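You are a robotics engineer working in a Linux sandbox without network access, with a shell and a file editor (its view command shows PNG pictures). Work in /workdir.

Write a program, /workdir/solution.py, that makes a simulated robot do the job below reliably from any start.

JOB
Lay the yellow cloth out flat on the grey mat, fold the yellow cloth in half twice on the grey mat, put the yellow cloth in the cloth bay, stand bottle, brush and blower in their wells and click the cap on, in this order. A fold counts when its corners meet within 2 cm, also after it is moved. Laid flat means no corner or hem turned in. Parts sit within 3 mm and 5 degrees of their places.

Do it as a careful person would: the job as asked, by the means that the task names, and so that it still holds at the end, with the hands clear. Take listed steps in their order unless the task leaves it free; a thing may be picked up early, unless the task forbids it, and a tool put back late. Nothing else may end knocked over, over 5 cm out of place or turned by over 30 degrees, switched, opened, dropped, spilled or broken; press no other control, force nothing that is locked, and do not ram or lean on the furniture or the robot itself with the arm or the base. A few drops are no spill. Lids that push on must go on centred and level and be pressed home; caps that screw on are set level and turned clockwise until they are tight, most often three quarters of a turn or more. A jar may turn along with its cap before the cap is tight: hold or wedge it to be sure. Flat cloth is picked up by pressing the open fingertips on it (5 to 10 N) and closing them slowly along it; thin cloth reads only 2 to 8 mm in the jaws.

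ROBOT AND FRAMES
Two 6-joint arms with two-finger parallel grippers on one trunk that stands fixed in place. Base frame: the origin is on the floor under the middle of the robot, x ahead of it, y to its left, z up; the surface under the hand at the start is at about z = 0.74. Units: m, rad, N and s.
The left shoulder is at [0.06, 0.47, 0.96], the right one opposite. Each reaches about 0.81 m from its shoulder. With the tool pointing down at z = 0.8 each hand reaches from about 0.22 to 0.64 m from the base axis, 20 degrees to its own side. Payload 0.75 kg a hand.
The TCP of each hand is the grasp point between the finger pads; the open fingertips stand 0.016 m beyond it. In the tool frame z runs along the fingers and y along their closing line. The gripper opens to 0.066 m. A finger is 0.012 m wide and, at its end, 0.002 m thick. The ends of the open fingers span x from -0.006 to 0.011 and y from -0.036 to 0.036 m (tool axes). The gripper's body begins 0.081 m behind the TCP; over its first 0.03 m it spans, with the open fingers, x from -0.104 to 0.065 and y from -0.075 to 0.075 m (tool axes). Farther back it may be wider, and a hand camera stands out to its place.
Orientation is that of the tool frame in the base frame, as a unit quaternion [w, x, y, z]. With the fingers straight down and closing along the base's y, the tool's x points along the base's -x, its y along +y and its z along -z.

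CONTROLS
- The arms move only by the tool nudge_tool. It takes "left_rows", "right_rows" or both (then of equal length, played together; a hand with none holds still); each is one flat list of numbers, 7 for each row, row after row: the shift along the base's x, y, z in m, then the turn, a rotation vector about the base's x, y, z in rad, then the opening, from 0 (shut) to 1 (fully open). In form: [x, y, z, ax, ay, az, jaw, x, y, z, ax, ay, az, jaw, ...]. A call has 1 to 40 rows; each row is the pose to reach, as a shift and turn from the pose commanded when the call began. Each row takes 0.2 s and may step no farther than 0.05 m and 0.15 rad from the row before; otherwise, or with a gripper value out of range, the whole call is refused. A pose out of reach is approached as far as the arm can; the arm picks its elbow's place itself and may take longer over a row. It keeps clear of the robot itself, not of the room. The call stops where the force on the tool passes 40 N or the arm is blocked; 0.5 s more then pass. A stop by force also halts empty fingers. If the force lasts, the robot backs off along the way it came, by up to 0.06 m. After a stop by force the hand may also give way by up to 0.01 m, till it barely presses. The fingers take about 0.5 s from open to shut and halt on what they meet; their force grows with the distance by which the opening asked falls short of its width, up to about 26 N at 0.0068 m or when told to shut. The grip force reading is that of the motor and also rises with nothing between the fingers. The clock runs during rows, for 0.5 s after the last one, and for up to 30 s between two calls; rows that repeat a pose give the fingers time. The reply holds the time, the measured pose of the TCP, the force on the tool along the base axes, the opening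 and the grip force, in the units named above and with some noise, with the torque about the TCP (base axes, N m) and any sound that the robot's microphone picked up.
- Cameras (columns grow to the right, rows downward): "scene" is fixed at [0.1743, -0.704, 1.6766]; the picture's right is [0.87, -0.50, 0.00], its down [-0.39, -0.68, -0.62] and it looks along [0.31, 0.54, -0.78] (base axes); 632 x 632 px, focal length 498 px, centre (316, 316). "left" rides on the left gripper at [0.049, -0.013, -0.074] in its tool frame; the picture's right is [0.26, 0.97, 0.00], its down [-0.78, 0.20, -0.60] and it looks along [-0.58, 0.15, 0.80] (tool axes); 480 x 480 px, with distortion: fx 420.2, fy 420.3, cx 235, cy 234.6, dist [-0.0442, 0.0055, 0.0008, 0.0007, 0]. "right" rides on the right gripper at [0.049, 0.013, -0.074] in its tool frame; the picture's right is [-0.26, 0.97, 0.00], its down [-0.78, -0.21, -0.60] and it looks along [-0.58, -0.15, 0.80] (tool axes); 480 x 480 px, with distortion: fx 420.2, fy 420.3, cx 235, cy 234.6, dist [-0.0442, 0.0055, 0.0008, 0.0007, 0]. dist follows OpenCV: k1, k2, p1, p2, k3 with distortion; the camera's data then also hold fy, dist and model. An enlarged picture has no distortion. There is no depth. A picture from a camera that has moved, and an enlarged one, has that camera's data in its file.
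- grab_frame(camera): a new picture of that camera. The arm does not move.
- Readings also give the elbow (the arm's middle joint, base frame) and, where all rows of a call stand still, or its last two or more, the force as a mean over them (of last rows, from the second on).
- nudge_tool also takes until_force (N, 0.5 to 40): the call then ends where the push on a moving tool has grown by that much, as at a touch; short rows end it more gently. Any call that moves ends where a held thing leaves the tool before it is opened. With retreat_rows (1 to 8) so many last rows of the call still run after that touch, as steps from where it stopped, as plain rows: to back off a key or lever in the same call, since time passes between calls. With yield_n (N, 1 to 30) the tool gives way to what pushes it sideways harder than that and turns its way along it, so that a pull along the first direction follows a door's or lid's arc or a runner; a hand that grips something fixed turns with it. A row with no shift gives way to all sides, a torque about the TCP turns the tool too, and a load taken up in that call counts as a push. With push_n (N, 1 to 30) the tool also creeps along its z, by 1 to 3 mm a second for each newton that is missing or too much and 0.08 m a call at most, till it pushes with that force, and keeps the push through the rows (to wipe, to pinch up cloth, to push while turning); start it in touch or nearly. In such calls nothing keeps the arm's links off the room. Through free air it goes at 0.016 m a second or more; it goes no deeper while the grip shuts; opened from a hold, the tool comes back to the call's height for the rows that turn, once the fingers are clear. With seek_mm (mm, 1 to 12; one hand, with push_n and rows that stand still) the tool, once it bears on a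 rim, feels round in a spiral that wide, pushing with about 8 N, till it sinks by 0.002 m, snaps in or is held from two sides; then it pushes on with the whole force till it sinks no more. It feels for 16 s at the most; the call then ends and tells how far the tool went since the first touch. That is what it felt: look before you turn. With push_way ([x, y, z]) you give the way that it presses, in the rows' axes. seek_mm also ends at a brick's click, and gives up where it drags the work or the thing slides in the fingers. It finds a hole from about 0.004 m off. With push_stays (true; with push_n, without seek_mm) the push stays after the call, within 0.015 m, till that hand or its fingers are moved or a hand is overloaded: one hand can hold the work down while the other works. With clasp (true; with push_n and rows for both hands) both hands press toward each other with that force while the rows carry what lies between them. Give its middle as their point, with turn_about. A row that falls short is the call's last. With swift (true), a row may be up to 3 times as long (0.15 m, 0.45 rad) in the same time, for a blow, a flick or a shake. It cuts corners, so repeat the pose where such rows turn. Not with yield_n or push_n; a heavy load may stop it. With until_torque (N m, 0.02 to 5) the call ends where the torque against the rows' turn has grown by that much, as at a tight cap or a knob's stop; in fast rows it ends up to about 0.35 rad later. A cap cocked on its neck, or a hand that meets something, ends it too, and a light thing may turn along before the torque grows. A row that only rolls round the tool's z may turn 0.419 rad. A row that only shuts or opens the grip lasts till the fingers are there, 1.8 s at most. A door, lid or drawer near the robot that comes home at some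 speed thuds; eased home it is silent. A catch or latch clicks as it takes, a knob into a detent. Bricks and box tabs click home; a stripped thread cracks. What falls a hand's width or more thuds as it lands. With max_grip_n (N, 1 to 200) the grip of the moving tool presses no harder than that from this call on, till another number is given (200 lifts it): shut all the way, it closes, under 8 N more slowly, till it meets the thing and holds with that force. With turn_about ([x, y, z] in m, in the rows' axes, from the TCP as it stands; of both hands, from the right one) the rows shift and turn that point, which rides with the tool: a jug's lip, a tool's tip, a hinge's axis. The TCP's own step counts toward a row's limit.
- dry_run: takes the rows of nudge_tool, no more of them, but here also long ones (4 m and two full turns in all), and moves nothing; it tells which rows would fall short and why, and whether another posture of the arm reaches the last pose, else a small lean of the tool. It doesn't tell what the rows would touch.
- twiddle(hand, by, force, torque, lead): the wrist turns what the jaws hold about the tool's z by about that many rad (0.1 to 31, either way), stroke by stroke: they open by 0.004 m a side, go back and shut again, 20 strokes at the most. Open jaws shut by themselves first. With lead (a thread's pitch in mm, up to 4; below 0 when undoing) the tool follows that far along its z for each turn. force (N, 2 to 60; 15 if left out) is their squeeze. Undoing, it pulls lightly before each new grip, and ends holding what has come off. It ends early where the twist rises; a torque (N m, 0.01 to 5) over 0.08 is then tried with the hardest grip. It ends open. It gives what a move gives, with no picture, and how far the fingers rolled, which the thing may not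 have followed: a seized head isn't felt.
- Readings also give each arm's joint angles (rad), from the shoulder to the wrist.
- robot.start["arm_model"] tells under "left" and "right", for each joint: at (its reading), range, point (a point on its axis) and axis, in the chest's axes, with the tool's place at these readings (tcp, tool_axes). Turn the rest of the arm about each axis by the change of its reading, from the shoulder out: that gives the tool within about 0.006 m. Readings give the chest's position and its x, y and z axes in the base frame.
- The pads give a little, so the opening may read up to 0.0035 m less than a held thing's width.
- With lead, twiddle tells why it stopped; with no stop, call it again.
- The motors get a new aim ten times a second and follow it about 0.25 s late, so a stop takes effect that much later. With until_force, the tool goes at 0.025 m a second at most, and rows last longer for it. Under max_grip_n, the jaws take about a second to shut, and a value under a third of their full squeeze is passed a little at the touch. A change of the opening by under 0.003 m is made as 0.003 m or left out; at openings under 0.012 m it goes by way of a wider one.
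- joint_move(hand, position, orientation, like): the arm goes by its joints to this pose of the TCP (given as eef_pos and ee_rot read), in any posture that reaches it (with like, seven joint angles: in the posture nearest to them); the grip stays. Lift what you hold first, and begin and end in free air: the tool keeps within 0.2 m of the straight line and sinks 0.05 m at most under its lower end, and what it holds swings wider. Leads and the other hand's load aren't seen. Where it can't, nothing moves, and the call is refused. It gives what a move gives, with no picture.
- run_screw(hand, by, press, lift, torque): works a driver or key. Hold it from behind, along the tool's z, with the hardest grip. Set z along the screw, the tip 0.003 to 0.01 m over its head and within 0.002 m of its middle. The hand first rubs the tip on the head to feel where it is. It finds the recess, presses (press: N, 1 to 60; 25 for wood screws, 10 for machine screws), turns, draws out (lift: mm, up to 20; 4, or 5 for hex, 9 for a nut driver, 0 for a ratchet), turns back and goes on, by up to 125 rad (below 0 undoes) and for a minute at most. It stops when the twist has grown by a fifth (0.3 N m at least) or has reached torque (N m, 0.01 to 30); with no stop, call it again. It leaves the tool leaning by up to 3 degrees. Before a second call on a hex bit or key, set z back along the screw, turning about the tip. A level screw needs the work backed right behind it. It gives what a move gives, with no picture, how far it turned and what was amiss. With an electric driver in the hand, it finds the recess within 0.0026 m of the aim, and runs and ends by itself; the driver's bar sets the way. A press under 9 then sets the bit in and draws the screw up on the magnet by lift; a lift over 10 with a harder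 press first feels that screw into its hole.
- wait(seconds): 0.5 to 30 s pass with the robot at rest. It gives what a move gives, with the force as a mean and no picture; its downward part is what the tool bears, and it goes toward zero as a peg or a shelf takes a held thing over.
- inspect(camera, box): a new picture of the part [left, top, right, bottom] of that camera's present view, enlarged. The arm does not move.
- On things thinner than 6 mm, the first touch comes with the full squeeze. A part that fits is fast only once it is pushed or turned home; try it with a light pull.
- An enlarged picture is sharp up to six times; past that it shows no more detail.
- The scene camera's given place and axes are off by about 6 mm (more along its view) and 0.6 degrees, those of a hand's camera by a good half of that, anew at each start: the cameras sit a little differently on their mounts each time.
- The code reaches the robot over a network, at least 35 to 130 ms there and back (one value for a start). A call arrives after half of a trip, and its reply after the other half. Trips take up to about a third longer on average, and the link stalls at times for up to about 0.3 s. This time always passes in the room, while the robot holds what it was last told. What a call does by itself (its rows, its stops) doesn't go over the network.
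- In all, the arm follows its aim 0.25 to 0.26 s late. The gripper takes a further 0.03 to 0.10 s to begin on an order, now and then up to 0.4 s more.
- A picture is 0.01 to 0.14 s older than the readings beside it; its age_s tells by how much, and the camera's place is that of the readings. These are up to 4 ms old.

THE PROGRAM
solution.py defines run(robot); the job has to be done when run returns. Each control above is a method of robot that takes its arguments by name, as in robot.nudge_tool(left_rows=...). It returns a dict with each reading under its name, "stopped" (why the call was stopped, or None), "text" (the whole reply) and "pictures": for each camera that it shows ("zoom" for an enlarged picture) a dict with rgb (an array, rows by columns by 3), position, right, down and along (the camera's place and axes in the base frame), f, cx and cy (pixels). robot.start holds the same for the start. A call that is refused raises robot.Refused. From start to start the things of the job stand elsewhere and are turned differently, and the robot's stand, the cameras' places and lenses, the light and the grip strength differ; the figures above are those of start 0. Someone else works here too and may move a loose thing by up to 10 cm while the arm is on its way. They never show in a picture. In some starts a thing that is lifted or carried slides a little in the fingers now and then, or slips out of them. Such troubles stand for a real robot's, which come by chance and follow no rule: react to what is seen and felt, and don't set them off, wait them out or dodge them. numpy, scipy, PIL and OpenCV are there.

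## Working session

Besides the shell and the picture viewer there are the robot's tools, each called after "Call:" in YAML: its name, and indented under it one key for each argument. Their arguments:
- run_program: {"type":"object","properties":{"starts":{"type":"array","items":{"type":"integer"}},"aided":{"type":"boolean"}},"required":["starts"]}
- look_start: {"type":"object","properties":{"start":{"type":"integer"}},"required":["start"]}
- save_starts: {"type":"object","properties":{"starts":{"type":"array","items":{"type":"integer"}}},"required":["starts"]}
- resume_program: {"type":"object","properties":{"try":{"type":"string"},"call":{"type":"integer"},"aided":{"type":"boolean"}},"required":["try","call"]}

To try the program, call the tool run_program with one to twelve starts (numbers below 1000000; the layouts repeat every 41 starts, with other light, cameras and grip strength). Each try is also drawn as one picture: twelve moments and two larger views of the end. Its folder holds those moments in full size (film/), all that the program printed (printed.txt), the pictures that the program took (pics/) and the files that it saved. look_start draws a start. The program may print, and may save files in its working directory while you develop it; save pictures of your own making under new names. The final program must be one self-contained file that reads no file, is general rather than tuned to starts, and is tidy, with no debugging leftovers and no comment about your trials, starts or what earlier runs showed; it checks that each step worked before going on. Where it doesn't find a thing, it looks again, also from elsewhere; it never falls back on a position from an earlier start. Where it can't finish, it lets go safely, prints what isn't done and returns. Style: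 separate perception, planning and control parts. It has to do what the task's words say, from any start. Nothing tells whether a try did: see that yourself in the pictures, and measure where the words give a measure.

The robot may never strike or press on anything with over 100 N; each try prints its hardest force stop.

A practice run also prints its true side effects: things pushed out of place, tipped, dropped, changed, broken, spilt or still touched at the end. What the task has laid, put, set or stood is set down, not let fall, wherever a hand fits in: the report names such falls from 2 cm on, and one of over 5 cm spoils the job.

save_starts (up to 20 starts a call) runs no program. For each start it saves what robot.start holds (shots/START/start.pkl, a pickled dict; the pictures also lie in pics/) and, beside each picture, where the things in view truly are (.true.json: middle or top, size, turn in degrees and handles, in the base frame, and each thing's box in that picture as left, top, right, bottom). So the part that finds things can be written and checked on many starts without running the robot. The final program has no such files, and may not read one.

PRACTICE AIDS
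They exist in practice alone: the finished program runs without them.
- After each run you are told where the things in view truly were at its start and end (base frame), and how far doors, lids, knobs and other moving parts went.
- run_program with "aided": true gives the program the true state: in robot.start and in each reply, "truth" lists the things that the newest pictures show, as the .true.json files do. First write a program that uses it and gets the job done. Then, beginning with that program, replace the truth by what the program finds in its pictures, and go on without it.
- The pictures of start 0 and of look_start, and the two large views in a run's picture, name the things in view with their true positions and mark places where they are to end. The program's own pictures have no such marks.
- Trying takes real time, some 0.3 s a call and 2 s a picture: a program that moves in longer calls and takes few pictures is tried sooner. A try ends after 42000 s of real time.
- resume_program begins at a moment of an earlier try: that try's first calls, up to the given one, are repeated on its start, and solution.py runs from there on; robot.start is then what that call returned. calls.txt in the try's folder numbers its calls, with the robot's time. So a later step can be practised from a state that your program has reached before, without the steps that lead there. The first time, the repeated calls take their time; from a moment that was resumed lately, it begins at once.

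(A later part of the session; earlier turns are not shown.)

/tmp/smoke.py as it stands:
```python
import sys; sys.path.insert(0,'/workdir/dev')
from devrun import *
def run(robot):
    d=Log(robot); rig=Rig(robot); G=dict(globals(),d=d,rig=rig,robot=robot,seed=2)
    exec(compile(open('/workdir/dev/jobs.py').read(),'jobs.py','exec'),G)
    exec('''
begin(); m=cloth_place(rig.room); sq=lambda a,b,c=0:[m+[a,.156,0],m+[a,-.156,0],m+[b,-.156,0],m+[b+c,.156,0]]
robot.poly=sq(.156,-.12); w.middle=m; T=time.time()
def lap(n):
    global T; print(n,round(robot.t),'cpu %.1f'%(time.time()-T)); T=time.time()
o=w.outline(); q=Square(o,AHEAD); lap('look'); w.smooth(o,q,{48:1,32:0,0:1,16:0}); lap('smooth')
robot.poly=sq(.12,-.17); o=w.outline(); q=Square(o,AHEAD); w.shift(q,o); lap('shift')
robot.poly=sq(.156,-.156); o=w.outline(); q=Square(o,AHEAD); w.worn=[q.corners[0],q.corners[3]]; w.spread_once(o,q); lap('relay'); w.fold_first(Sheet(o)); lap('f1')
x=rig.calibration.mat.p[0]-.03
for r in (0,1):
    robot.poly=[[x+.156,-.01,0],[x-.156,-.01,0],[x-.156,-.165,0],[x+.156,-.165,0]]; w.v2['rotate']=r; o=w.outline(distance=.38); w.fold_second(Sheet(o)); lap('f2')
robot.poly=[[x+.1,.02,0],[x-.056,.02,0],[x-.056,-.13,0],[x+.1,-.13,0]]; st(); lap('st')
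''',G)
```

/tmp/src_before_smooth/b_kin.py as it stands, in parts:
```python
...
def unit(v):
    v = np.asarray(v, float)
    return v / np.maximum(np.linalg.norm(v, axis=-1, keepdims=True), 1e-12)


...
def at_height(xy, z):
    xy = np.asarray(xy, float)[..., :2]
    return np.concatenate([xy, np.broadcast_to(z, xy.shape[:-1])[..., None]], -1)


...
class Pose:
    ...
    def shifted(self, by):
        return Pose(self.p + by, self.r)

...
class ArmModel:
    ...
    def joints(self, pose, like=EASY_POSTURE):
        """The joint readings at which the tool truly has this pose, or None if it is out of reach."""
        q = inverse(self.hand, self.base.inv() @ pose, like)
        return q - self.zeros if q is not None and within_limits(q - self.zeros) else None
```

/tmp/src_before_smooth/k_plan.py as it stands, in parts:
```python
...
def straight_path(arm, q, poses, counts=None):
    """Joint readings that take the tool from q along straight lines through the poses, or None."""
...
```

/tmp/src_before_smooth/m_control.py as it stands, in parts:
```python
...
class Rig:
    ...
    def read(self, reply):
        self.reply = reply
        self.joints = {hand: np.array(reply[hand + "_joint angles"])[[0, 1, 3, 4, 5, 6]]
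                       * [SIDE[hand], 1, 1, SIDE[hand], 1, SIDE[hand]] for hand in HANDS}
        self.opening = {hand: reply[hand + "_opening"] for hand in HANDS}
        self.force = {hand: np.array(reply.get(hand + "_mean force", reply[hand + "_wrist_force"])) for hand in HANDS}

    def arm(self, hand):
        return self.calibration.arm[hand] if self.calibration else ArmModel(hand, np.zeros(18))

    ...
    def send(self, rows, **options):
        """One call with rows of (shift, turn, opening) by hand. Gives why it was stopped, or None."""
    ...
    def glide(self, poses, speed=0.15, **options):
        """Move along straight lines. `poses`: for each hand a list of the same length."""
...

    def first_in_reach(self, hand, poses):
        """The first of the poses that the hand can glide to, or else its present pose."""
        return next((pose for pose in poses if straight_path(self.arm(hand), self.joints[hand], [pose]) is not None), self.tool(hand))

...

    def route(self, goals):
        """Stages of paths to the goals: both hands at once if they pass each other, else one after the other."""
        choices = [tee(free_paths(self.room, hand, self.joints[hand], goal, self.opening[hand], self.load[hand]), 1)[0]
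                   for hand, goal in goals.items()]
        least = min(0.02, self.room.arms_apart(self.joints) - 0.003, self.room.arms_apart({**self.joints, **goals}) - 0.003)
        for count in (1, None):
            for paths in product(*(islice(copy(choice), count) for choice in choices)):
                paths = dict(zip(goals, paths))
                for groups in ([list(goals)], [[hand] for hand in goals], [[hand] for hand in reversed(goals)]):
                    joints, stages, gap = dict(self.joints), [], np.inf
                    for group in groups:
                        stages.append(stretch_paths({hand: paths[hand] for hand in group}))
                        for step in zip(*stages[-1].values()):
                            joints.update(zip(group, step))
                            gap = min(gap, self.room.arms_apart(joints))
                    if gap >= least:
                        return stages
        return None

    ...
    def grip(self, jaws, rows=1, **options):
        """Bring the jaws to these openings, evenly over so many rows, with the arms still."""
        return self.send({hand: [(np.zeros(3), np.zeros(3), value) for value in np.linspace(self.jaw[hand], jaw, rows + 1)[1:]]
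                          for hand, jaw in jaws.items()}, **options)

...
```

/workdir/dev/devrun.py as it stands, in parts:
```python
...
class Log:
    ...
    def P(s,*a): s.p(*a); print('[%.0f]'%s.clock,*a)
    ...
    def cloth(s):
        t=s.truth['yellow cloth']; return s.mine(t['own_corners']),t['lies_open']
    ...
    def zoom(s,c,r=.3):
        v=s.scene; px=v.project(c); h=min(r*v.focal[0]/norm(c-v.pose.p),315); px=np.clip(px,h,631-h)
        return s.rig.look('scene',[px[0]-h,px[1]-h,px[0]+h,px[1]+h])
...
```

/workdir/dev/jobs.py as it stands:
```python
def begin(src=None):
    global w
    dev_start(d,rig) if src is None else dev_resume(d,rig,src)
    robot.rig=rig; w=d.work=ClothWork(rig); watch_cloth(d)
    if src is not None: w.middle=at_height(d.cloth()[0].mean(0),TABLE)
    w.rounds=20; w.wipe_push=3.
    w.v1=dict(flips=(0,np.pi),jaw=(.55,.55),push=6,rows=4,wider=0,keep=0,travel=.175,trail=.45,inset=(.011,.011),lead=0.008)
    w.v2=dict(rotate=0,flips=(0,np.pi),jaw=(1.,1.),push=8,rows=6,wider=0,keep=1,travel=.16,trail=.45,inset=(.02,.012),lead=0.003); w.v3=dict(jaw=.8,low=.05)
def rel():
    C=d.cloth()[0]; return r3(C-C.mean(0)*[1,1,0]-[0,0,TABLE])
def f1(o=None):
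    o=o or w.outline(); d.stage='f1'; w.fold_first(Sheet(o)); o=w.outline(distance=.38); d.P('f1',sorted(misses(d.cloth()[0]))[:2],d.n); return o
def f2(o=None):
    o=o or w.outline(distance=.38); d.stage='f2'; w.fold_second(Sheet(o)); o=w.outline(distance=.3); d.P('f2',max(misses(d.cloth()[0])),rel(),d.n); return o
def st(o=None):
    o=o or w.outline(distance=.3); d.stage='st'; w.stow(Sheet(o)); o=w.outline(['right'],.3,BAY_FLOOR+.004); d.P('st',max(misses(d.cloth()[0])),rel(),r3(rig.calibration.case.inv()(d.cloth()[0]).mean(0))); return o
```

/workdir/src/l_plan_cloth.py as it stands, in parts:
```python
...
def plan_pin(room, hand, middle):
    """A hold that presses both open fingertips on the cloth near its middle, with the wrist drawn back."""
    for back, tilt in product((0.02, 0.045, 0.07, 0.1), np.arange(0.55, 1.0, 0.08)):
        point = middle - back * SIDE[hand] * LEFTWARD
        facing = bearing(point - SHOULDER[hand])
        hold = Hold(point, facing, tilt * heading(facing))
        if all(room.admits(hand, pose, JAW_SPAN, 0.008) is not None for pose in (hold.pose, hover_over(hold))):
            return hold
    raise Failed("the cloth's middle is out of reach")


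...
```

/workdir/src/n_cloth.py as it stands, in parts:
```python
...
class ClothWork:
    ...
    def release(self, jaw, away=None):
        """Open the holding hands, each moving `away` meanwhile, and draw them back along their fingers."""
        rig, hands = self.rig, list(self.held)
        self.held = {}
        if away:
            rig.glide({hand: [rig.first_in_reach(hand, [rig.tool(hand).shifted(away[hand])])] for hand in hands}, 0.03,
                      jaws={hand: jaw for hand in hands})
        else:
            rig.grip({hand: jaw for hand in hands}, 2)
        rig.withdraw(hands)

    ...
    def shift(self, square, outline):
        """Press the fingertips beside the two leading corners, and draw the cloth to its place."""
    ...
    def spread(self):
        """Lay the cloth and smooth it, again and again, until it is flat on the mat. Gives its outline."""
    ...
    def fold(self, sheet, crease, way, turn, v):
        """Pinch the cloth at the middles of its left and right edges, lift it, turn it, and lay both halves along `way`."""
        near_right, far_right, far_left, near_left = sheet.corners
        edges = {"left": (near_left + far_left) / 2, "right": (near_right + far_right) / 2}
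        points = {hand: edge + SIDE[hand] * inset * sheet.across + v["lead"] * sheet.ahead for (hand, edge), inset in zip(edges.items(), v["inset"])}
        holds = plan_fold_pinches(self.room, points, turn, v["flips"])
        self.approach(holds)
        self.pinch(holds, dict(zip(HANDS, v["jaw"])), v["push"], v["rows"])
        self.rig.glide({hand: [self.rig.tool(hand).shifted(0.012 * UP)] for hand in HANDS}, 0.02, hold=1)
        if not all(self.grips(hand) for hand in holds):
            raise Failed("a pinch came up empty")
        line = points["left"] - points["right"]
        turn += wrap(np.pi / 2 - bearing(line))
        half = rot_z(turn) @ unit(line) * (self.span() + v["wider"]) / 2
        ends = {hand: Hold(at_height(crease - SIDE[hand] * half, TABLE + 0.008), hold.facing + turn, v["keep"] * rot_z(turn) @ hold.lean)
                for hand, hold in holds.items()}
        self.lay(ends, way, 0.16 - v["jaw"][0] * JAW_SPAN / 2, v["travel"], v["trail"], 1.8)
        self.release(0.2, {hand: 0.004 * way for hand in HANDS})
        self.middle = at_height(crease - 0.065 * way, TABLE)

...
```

```bash
cd /workdir; python - <<'E'
p='src/l_plan_cloth.py'; s=open(p).read()
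s=s.replace("product((0.02, 0.045, 0.07, 0.1), np.arange(0.55, 1.0, 0.08))","product((0.04, 0.07, 0.1, 0.13), np.arange(0.7, 0.05, -0.05))")
open(p,'w').write(s)
E
cd dev; time python mock.py 2,3,10,11,13,16,19,24,32,36,37 /tmp/smoke.py 2>&1 | cut -c1-200 | grep -v '^\[[0-9]' | tr '\n' ' '; grep -h 'stroke\|smooth' /tmp/mock_start2/log.txt | cut -c1-160; grep -c stroke /tmp/mock_start*/log.txt
```

```text
== start 2 look 16 cpu 0.7 smooth 88 cpu 1.2 shift 105 cpu 1.6 relay 135 cpu 1.8 f1 158 cpu 0.6 f2 189 cpu 1.5 f2 222 cpu 1.5 st 254 cpu 2.2 sim 254 calls 169 == start 3 look 15 cpu 0.9 smooth 99 cpu 1.2 shift 119 cpu 2.2 relay 149 cpu 1.9 f1 176 cpu 0.7 f2 206 cpu 1.9 f2 239 cpu 1.9 st 273 cpu 2.9 sim 273 calls 180 == start 10 look 17 cpu 1.0 smooth 98 cpu 0.9 shift 121 cpu 1.6 relay 151 cpu 1.7 f1 178 cpu 0.8 f2 209 cpu 1.0 [('smoke.py', 6), ('<string>', 11), ('n_cloth.py', 356), ('n_cloth.py', 345), ('devrun.py', 34), ('devrun.py', 34), ('devrun.py', 34), ('n_cloth.py', 119), ('m_control.py', 120)] Failed('a pose is out sim 246 calls 162 == start 11 look 16 cpu 0.9 smooth 100 cpu 1.1 shift 116 cpu 2.1 relay 147 cpu 1.9 f1 175 cpu 0.7 f2 205 cpu 1.3 f2 240 cpu 1.9 st 272 cpu 2.5 sim 272 calls 179 == start 13 look 16 cpu 0.7 smooth 88 cpu 1.1 shift 104 cpu 1.7 relay 136 cpu 1.8 f1 164 cpu 0.7 f2 194 cpu 1.0 f2 229 cpu 1.5 st 260 cpu 2.1 sim 260 calls 171 == start 16 look 16 cpu 0.7 smooth 101 cpu 1.0 shift 119 cpu 2.0 relay 146 cpu 1.6 f1 173 cpu 0.6 f2 204 cpu 1.0 f2 243 cpu 1.8 st 276 cpu 2.8 sim 276 calls 177 == start 19 look 16 cpu 0.7 smooth 88 cpu 1.7 shift 105 cpu 1.5 relay 140 cpu 2.0 f1 167 cpu 0.8 f2 197 cpu 1.3 f2 232 cpu 1.5 st 262 cpu 2.6 sim 262 calls 171 == start 24 look 15 cpu 0.9 smooth 96 cpu 0.8 shift 113 cpu 2.0 relay 143 cpu 1.9 f1 172 cpu 0.8 f2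 203 cpu 1.4 [('smoke.py', 6), ('<string>', 11), ('n_cloth.py', 356), ('n_cloth.py', 344), ('n_cloth.py', 110), ('devrun.py', 34), ('devrun.py', 34), ('devrun.py', 34), ('devrun.py', 34), ('devrun.py', 34), ('devr sim 228 calls 153 == start 32 look 17 cpu 1.0 smooth 102 cpu 1.0 shift 124 cpu 1.5 relay 154 cpu 1.7 f1 181 cpu 0.7 f2 212 cpu 1.1 f2 251 cpu 1.8 st 289 cpu 2.6 sim 289 calls 188 == start 36 look 16 cpu 0.7 smooth 99 cpu 1.2 shift 116 cpu 1.7 relay 148 cpu 1.7 f1 176 cpu 0.8 f2 204 cpu 0.9 f2 239 cpu 1.6 st 271 cpu 2.3 sim 271 calls 178 == start 37 look 16 cpu 0.9 smooth 102 cpu 0.9 shift 120 cpu 2.2 relay 148 cpu 2.0 f1 176 cpu 0.8 f2 209 cpu 1.8 f2 245 cpu 2.0 st 281 cpu 2.8 sim 281 calls 181 [15 16] smooth {48: (True, 38), 32: (False, 4), 0: (True, 38), 16: (False, 3)} support 0.76 [[322, -248], [637, -248], [637, 67], [322, 67]]
[27 31] stroke l [370, 53] [313, 75] lean 0.0 c1 [-53, -1, 35] -> [12, -1, 51] others [0, 0, 0] 0.24
[35 41] stroke l [364, 25] [313, 75] lean 0.0 c1 [-53, -2, 33] -> [12, -3, 51] others [0, 0, 0] 0.24
[49 60] stroke r [370, -233] [313, -257] lean 0.1 c2 [-41, 2, 31] -> [14, 0, 50] others [0, 0, 0] 0.24
[57 73] stroke r [364, -206] [313, -257] lean 0.1 c2 [-59, 6, 42] -> [8, 6, 52] others [0, 0, 0] 0.24
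[65 86] stroke r [595, -206] [645, -257] lean 0.3 c2 [-67, -19, 37] -> [3, -11, 63] others [0, 0, 0] 0.24
[80 105] stroke l [572, 39] [601, 39] lean 0.8 c3 [-36, 18, 22] -> [-12, 21, 50] others [0, 0, 39] 0.24
[80 105] stroke r [574, -220] [611, -220] lean 0.2 c2 [-25, -1, 43] -> [6, -1, 66] others [0, 0, 36] 0.24
[169 254] smooth {48: (True, 38), 32: (False, 5), 0: (True, 38), 16: (False, 6)} support 0.75 [[302, -237], [617, -237], [617, 78], [302, 78]]
[169 254] stroke l [350, 63] [294, 86] lean 0.0 c0 [-53, -155, 10] -> [-53, -155, 10] others [0, 0, 0] 0.24
[169 254] stroke l [345, 35] [294, 86] lean 0.0 c0 [11, -168, 10] -> [11, -168, 10] others [0, 0, 0] 0.24
[169 254] stroke l [575, 35] [626, 86] lean 0.6 c2 [-161, -148, -1] -> [-161, -148, -1] others [0, 0, 0] 0.24
[169 254] stroke r [350, -223] [294, -246] lean 0.2 c3 [-43, -98, -9] -> [-43, -98, -9] others [0, 0, 0] 0.24
[169 254] stroke r [345, -195] [294, -246] lean 0.3 c3 [-77, -69, -9] -> [-77, -69, -9] others [0, 0, 0] 0.24
[169 254] stroke r [575, -195] [626, -246] lean 0.2 c2 [-75, 62, -1] -> [-75, 62, -1] others [0, 0, 0] 0.24
[169 254] stroke l [554, 49] [591, 49] lean 0.6 c2 [31, -189, -1] -> [31, -189, -1] others [0, 0, 0] 0.24
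[169 254] stroke r [552, -209] [589, -209] lean 0.1 c2 [30, 69, -1] -> [30, 69, -1] others [0, 0, 0] 0.24
[169 254] smooth {48: (True, 38), 32: (False, 3), 0: (True, 38), 16: (False, 4)} support 0.76 [[262, -237], [577, -237], [577, 78], [262, 78]]
[169 254] stroke l [310, 64] [254, 86] lean 0.2 c0 [-92, -169, 10] -> [-92, -169, 10] others [0, 0, 0] 0.24
[169 254] stroke l [305, 35] [254, 86] lean 0.1 c0 [-17, -196, 10] -> [-17, -196, 10] others [0, 0, 0] 0.24
[169 254] stroke l [535, 35] [586, 86] lean 0.4 c0 [-26, 206, 10] -> [-26, 206, 10] others [0, 0, 0] 0.24
[169 254] stroke r [310, -223] [254, -246] lean 0.2 c3 [-80, -82, -9] -> [-80, -82, -9] others [0, 0, 0] 0.24
[169 254] stroke r [305, -195] [254, -246] lean 0.1 c3 [-105, -41, -9] -> [-105, -41, -9] others [0, 0, 0] 0.24
[169 254] stroke r [535, -195] [586, -246] lean 0.1 c2 [-47, 90, -1] -> [-47, 90, -1] others [0, 0, 0] 0.24
[169 254] stroke l [514, 49] [551, 50] lean 0.4 c2 [69, -190, -1] -> [69, -190, -1] others [0, 0, 0] 0.24
[169 254] stroke r [514, -209] [552, -209] lean 0.0 c2 [68, 68, -1] -> [68, 68, -1] others [0, 0, 0] 0.24
[169 254] smooth {48: (True, 38), 32: (False, 5), 0: (True, 39), 16: (False, 5)} support 0.76 [[294, -260], [609, -260], [609, 55], [294, 55]]
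[169 254] stroke l [342, 42] [285, 63] lean 0.0 c0 [-60, -177, 10] -> [-60, -177, 10] others [0, 0, 0] 0.24
[169 254] stroke l [336, 12] [285, 63] lean 0.0 c0 [22, -191, 10] -> [22, -191, 10] others [0, 0, 0] 0.24
[169 254] stroke l [566, 12] [606, 52] lean 0.6 c2 [-123, -137, -1] -> [-123, -137, -1] others [0, 0, 0] 0.24
[169 254] stroke r [342, -246] [285, -269] lean 0.0 c3 [-60, -116, -9] -> [-60, -116, -9] others [0, 0, 0] 0.24
[169 254] stroke r [336, -218] [285, -269] lean 0.0 c3 [-99, -79, -9] -> [-99, -79, -9] others [0, 0, 0] 0.24
[169 254] stroke r [566, -218] [617, -269] lean 0.2 c2 [-86, 84, -1] -> [-86, 84, -1] others [0, 0, 0] 0.24
[169 254] stroke l [545, 27] [583, 26] lean 0.6 c2 [43, -165, -1] -> [43, -165, -1] others [0, 0, 0] 0.24
[169 254] stroke r [546, -231] [582, -233] lean 0.1 c2 [35, 93, -1] -> [35, 93, -1] others [0, 0, 0] 0.24
[169 254] smooth {48: (True, 38), 32: (False, 5), 0: (True, 38), 16: (False, 4)} support 0.77 [[316, -253], [631, -253], [631, 62], [316, 62]]
[169 254] stroke l [364, 48] [308, 71] lean 0.0 c0 [-35, -164, 10] -> [-35, -164, 10] others [0, 0, 0] 0.24
[169 254] stroke l [359, 20] [308, 71] lean 0.0 c0 [32, -169, 10] -> [32, -169, 10] others [0, 0, 0] 0.24
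[169 254] stroke r [364, -238] [308, -261] lean 0.0 c3 [-36, -117, -9] -> [-36, -117, -9] others [0, 0, 0] 0.24
[169 254] stroke r [359, -210] [308, -261] lean 0.2 c3 [-78, -90, -9] -> [-78, -90, -9] others [0, 0, 0] 0.24
[169 254] stroke r [589, -210] [640, -261] lean 0.2 c2 [-96, 63, -1] -> [-96, 63, -1] others [0, 0, 0] 0.24
[169 254] stroke l [567, 34] [595, 34] lean 0.8 c2 [26, -174, -1] -> [26, -174, -1] others [0, 0, 0] 0.24
[169 254] stroke r [569, -225] [606, -225] lean 0.2 c2 [13, 85, -1] -> [13, 85, -1] others [0, 0, 0] 0.24
[169 254] smooth {48: (True, 38), 32: (False, 6), 0: (True, 39), 16: (False, 5)} support 0.76 [[264, -307], [579, -307], [579, 8], [264, 8]]
[169 254] stroke l [312, -7] [255, 17] lean 0.1 c3 [-94, 120, -9] -> [-94, 120, -9] others [0, 0, 0] 0.24
[169 254] stroke l [306, -34] [255, 17] lean 0.1 c3 [-132, 70, -9] -> [-132, 70, -9] others [0, 0, 0] 0.24
[169 254] stroke l [551, -20] [587, 17] lean 0.8 c2 [-85, -125, -1] -> [-85, -125, -1] others [0, 0, 0] 0.24
[169 254] stroke r [312, -293] [255, -315] lean 0.1 c3 [-104, -149, -9] -> [-104, -149, -9] others [0, 0, 0] 0.24
[169 254] stroke r [306, -265] [255, -315] lean 0.0 c3 [-153, -91, -9] -> [-153, -91, -9] others [0, 0, 0] 0.24
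[169 254] stroke r [537, -265] [587, -315] lean 0.0 c2 [-97, 138, -1] -> [-97, 138, -1] others [0, 0, 0] 0.24
[169 254] stroke l [515, -21] [552, -21] lean 0.8 c2 [68, -119, -1] -> [68, -119, -1] others [0, 0, 0] 0.24
[169 254] stroke r [514, -280] [551, -280] lean 0.0 c2 [68, 139, -1] -> [68, 139, -1] others [0, 0, 0] 0.24
[169 254] smooth {48: (True, 39), 32: (False, 5), 0: (True, 39), 16: (False, 4)} support 0.77 [[298, -259], [613, -259], [613, 56], [298, 56]]
[169 254] stroke l [346, 43] [289, 65] lean 0.0 c0 [-52, -175, 10] -> [-52, -175, 10] others [0, 0, 0] 0.24
[169 254] stroke l [340, 14] [289, 65] lean 0.0 c0 [23, -186, 10] -> [23, -186, 10] others [0, 0, 0] 0.24
[169 254] stroke l [570, 14] [621, 65] lean 0.9 c2 [-143, -136, -1] -> [-143, -136, -1] others [0, 0, 0] 0.24
[169 254] stroke r [346, -244] [289, -267] lean 0.1 c3 [-56, -116, -9] -> [-56, -116, -9] others [0, 0, 0] 0.24
[169 254] stroke r [340, -216] [289, -267] lean 0.1 c3 [-95, -81, -9] -> [-95, -81, -9] others [0, 0, 0] 0.24
[169 254] stroke l [548, 29] [587, 27] lean 0.7 c2 [39, -167, -1] -> [39, -167, -1] others [0, 0, 0] 0.24
[169 254] stroke r [549, -230] [585, -231] lean 0.7 c2 [31, 92, -1] -> [31, 92, -1] others [0, 0, 0] 0.24
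[169 254] smooth {48: (True, 39), 32: (False, 4), 0: (True, 38), 16: (False, 5)} support 0.76 [[290, -238], [605, -238], [605, 77], [290, 77]]
[169 254] stroke l [339, 62] [282, 86] lean 0.0 c0 [-64, -160, 10] -> [-64, -160, 10] others [0, 0, 0] 0.24
[169 254] stroke l [333, 35] [282, 86] lean 0.0 c0 [3, -177, 10] -> [3, -177, 10] others [0, 0, 0] 0.24
[169 254] stroke l [563, 35] [608, 80] lean 0.6 c2 [-144, -156, -1] -> [-144, -156, -1] others [0, 0, 0] 0.24
[169 254] stroke r [338, -224] [282, -246] lean 0.0 c3 [-54, -94, -9] -> [-54, -94, -9] others [0, 0, 0] 0.24
[169 254] stroke r [333, -195] [282, -246] lean 0.0 c3 [-86, -61, -9] -> [-86, -61, -9] others [0, 0, 0] 0.24
[169 254] stroke r [563, -195] [614, -246] lean 0.2 c2 [-67, 71, -1] -> [-67, 71, -1] others [0, 0, 0] 0.24
[169 254] stroke l [541, 49] [576, 50] lean 0.5 c2 [37, -191, -1] -> [37, -191, -1] others [0, 0, 0] 0.24
[169 254] stroke r [541, -209] [579, -208] lean 0.1 c2 [43, 66, -1] -> [43, 66, -1] others [0, 0, 0] 0.24
[169 254] smooth {48: (True, 38), 32: (False, 6), 0: (True, 38), 16: (False, 5)} support 0.75 [[250, -238], [565, -238], [565, 77], [250, 77]]
[169 254] stroke l [298, 63] [242, 86] lean 0.2 c0 [-103, -174, 10] -> [-103, -174, 10] others [0, 0, 0] 0.24
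[169 254] stroke l [292, 35] [242, 86] lean 0.2 c0 [-25, -205, 10] -> [-25, -205, 10] others [0, 0, 0] 0.24
[169 254] stroke l [523, 35] [574, 86] lean 0.4 c0 [-17, 197, 10] -> [-17, 197, 10] others [0, 0, 0] 0.24
[169 254] stroke r [298, -223] [242, -246] lean 0.2 c3 [-92, -78, -9] -> [-92, -78, -9] others [0, 0, 0] 0.24
[169 254] stroke r [292, -195] [242, -246] lean 0.2 c3 [-114, -32, -9] -> [-114, -32, -9] others [0, 0, 0] 0.24
[169 254] stroke r [523, -195] [574, -246] lean 0.0 c2 [-39, 99, -1] -> [-39, 99, -1] others [0, 0, 0] 0.24
[169 254] stroke l [502, 49] [538, 49] lean 0.3 c0 [-113, 156, 10] -> [-113, 156, 10] others [0, 0, 0] 0.24
[169 254] stroke r [502, -209] [539, -209] lean 0.0 c2 [81, 68, -1] -> [81, 68, -1] others [0, 0, 0] 0.24
[169 254] smooth {48: (True, 38), 32: (False, 5), 0: (True, 38), 16: (False, 4)} support 0.76 [[312, -247], [627, -247], [627, 68], [312, 68]]
[169 254] stroke l [360, 54] [304, 77] lean 0.0 c0 [-41, -160, 10] -> [-41, -160, 10] others [0, 0, 0] 0.24
[169 254] stroke l [355, 26] [304, 77] lean 0.0 c0 [25, -168, 10] -> [25, -168, 10] others [0, 0, 0] 0.24
[169 254] stroke l [585, 26] [614, 56] lean 0.9 c2 [-131, -134, -1] -> [-131, -134, -1] others [0, 0, 0] 0.24
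[169 254] stroke r [360, -232] [304, -255] lean 0.0 c3 [-37, -110, -9] -> [-37, -110, -9] others [0, 0, 0] 0.24
[169 254] stroke r [355, -204] [304, -255] lean 0.1 c3 [-76, -82, -9] -> [-76, -82, -9] others [0, 0, 0] 0.24
[169 254] stroke r [585, -204] [636, -255] lean 0.2 c2 [-89, 61, -1] -> [-89, 61, -1] others [0, 0, 0] 0.24
[169 254] stroke l [565, 41] [601, 41] lean 0.8 c2 [19, -181, -1] -> [19, -181, -1] others [0, 0, 0] 0.24
[169 254] stroke r [563, -219] [601, -219] lean 0.2 c2 [19, 79, -1] -> [19, 79, -1] others [0, 0, 0] 0.24
[169 254] smooth {48: (True, 38), 32: (False, 4), 0: (True, 38), 16: (False, 4)} support 0.77 [[266, -301], [581, -301], [581, 14], [266, 14]]
[169 254] stroke l [314, -1] [258, 23] lean 0.1 c3 [-95, 125, -9] -> [-95, 125, -9] others [0, 0, 0] 0.24
[169 254] stroke l [309, -28] [258, 23] lean 0.1 c3 [-135, 76, -9] -> [-135, 76, -9] others [0, 0, 0] 0.24
[169 254] stroke l [539, -28] [590, 23] lean 0.7 c2 [-91, -128, -1] -> [-91, -128, -1] others [0, 0, 0] 0.24
[169 254] stroke r [314, -285] [258, -309] lean 0.1 c3 [-103, -141, -9] -> [-103, -141, -9] others [0, 0, 0] 0.24
[169 254] stroke r [309, -258] [258, -309] lean 0.0 c3 [-147, -88, -9] -> [-147, -88, -9] others [0, 0, 0] 0.24
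[169 254] stroke r [539, -258] [590, -309] lean 0.0 c2 [-95, 132, -1] -> [-95, 132, -1] others [0, 0, 0] 0.24
[169 254] stroke l [517, -13] [553, -13] lean 0.7 c2 [65, -128, -1] -> [65, -128, -1] others [0, 0, 0] 0.24
[169 254] stroke r [519, -273] [556, -272] lean 0.0 c2 [65, 131, -1] -> [65, 131, -1] others [0, 0, 0] 0.24
/tmp/mock_start10/log.txt:70
/tmp/mock_start11/log.txt:62
/tmp/mock_start13/log.txt:54
/tmp/mock_start16/log.txt:47
/tmp/mock_start17/log.txt:0
/tmp/mock_start19/log.txt:39
/tmp/mock_start2/log.txt:85
/tmp/mock_start20/log.txt:0
/tmp/mock_start24/log.txt:32
/tmp/mock_start3/log.txt:78
/tmp/mock_start32/log.txt:24
/tmp/mock_start36/log.txt:16
/tmp/mock_start37/log.txt:8
/tmp/mock_start38/log.txt:0
/tmp/mock_start6/log.txt:0
/tmp/mock_start7/log.txt:8
/tmp/mock_start9/log.txt:0
real	2m43.129s
user	2m41.501s
sys	0m2.896s
```

```bash
cd /workdir; rm -f queue/*; python - <<'E'
p='src/m_control.py'; s=open(p).read()
old=s[s.index('    def first_in_reach('):s.index('    def route(')]
new='''    def shift(self, shifts, speed, jaws=None):
        """Shift each hand by the first of its shifts that it can reach; failing that, as far as the arm gets."""
        poses = {hand: next(([pose] for by in options for pose in [self.tool(hand).shifted(by)]
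                             if straight_path(self.arm(hand), self.joints[hand], [pose]) is not None), None)
                 for hand, options in shifts.items()}
        try:
            if None not in poses.values():
                return self.glide(poses, speed, jaws=jaws)
        except Failed:
            pass
        return self.send({hand: [(t * options[0], LEVEL, (jaws or self.jaw)[hand]) for t in np.linspace(0.2, 1, 5)]
                          for hand, options in shifts.items()})

    def withdraw(self, hands, by=0.055):
        """Draw the hands back along their fingers, and towards their shoulders if reach demands it."""
        self.shift({hand: [by * (share * unit(at_height(SHOULDER[hand] - tool.p, 0)) - tool.r[:, 2]) for share in np.arange(0, 1.6, 0.2)]
                    for hand in hands for tool in [self.tool(hand)]}, 0.08)

'''
s=s.replace(old,new); open(p,'w').write(s)
p='src/n_cloth.py'; s=open(p).read()
old=s[s.index("            rig.glide({hand: [rig.first_in_reach"):s.index("        else:\n            rig.grip({hand: jaw for hand in hands}, 2)")]
s=s.replace(old,"            rig.shift({hand: [away[hand]] for hand in hands}, 0.03, {hand: jaw for hand in hands})\n")
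s=s.replace("self.rig.glide({hand: [self.rig.tool(hand).shifted(0.012 * UP)] for hand in HANDS}, 0.02, hold=1)","self.rig.shift({hand: [0.012 * UP] for hand in HANDS}, 0.02)")
open(p,'w').write(s)
E
cat > queue/all.py <<'E'
begin()
k=[2,3,7,10,11,13,16,19,24,32,36,37].index(seed) if seed in [2,3,7,10,11,13,16,19,24,32,36,37] else 0
w.wipe_push=[3.,1.5,5.][k%3]
w.v2.update(rotate=k%2,jaw=(1.,1.),rows=[4,12][k//2%2],push=[8,12][k//4%2],keep=1-.5*(k%2))
d.P('cfg',w.wipe_push,w.v2)
class TimeUp(Exception): pass
o0=w.outline
def lim(*a,**kw):
    o=o0(*a,**kw); w.last=o
    if d.stage=='spread':
        d.zoom(o.centre,.26)
        if d.clock>(400 if o.area>.9*CLOTH_SIDE**2 else 460): raise TimeUp
    return o
w.outline=lim; d.stage='spread'
try: o=w.spread(); d.P('FLAT',d.cloth()[1],rel())
except (TimeUp,Failed) as e: o=w.last; d.P('timeup',d.cloth()[1],rel())
if o.area>.88*CLOTH_SIDE**2:
    o=f1(o); o=f2(o); o=st(o)
E
cd dev; python mock.py 24 /tmp/smoke.py 2>&1 | cut -c1-600 | grep -v '^\[[0-9]' | tail -3;  python mock.py 10 /tmp/smoke.py 2>&1 | cut -c1-600 | grep -v '^\[[0-9]' | tail -3; tail -5 /tmp/mock_start24/log.txt | cut -c1-200
```

```text
f2 203 cpu 1.2
[('smoke.py', 6), ('<string>', 11), ('n_cloth.py', 355), ('n_cloth.py', 343), ('n_cloth.py', 110), ('devrun.py', 34), ('n_cloth.py', 95), ('l_plan_cloth.py', 108), ('l_plan_cloth.py', 84)] Failed('the right hand cannot hold the cloth there')
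sim 227 calls 153
f2 249 cpu 1.8
st 286 cpu 2.8
sim 286 calls 187
[144 210] outline area 0.49 ([[339, 260, 747], [389, -122, 739], [289, -145, 760], [430, 357, 741]], 0.22) [((1.0), 2, 19), ((1.0), 1, 220), ((1.0), 1, 240), ((1.0), 2, 133)]
[144 210]    sheet [312, 152, 307, 152] ragged 2 blunt [1, 1, 1, 1] true sides [385, 105, 522, 133]
[146 218] pinch {'l': ([453, -32, 740], (-1.57), (0.4), 1.0), 'r': ([453, -152, 740], (-1.57), (0.4), 1.0)} ([[339, 260, 747], [389, -122, 739], [289, -145, 760], [430, 357, 741]], 0.22)
[152 226] pinched {'l': (1, 132, [452, -26, 723], 0.003), 'r': (1, 15, [448, -157, 732], 0.003)} ([[339, 260, 747], [436, -157, 724], [289, -145, 760], [430, 357, 741]], 0.22)
[153 227] carry raised Failed('the right hand cannot hold the cloth there')
```

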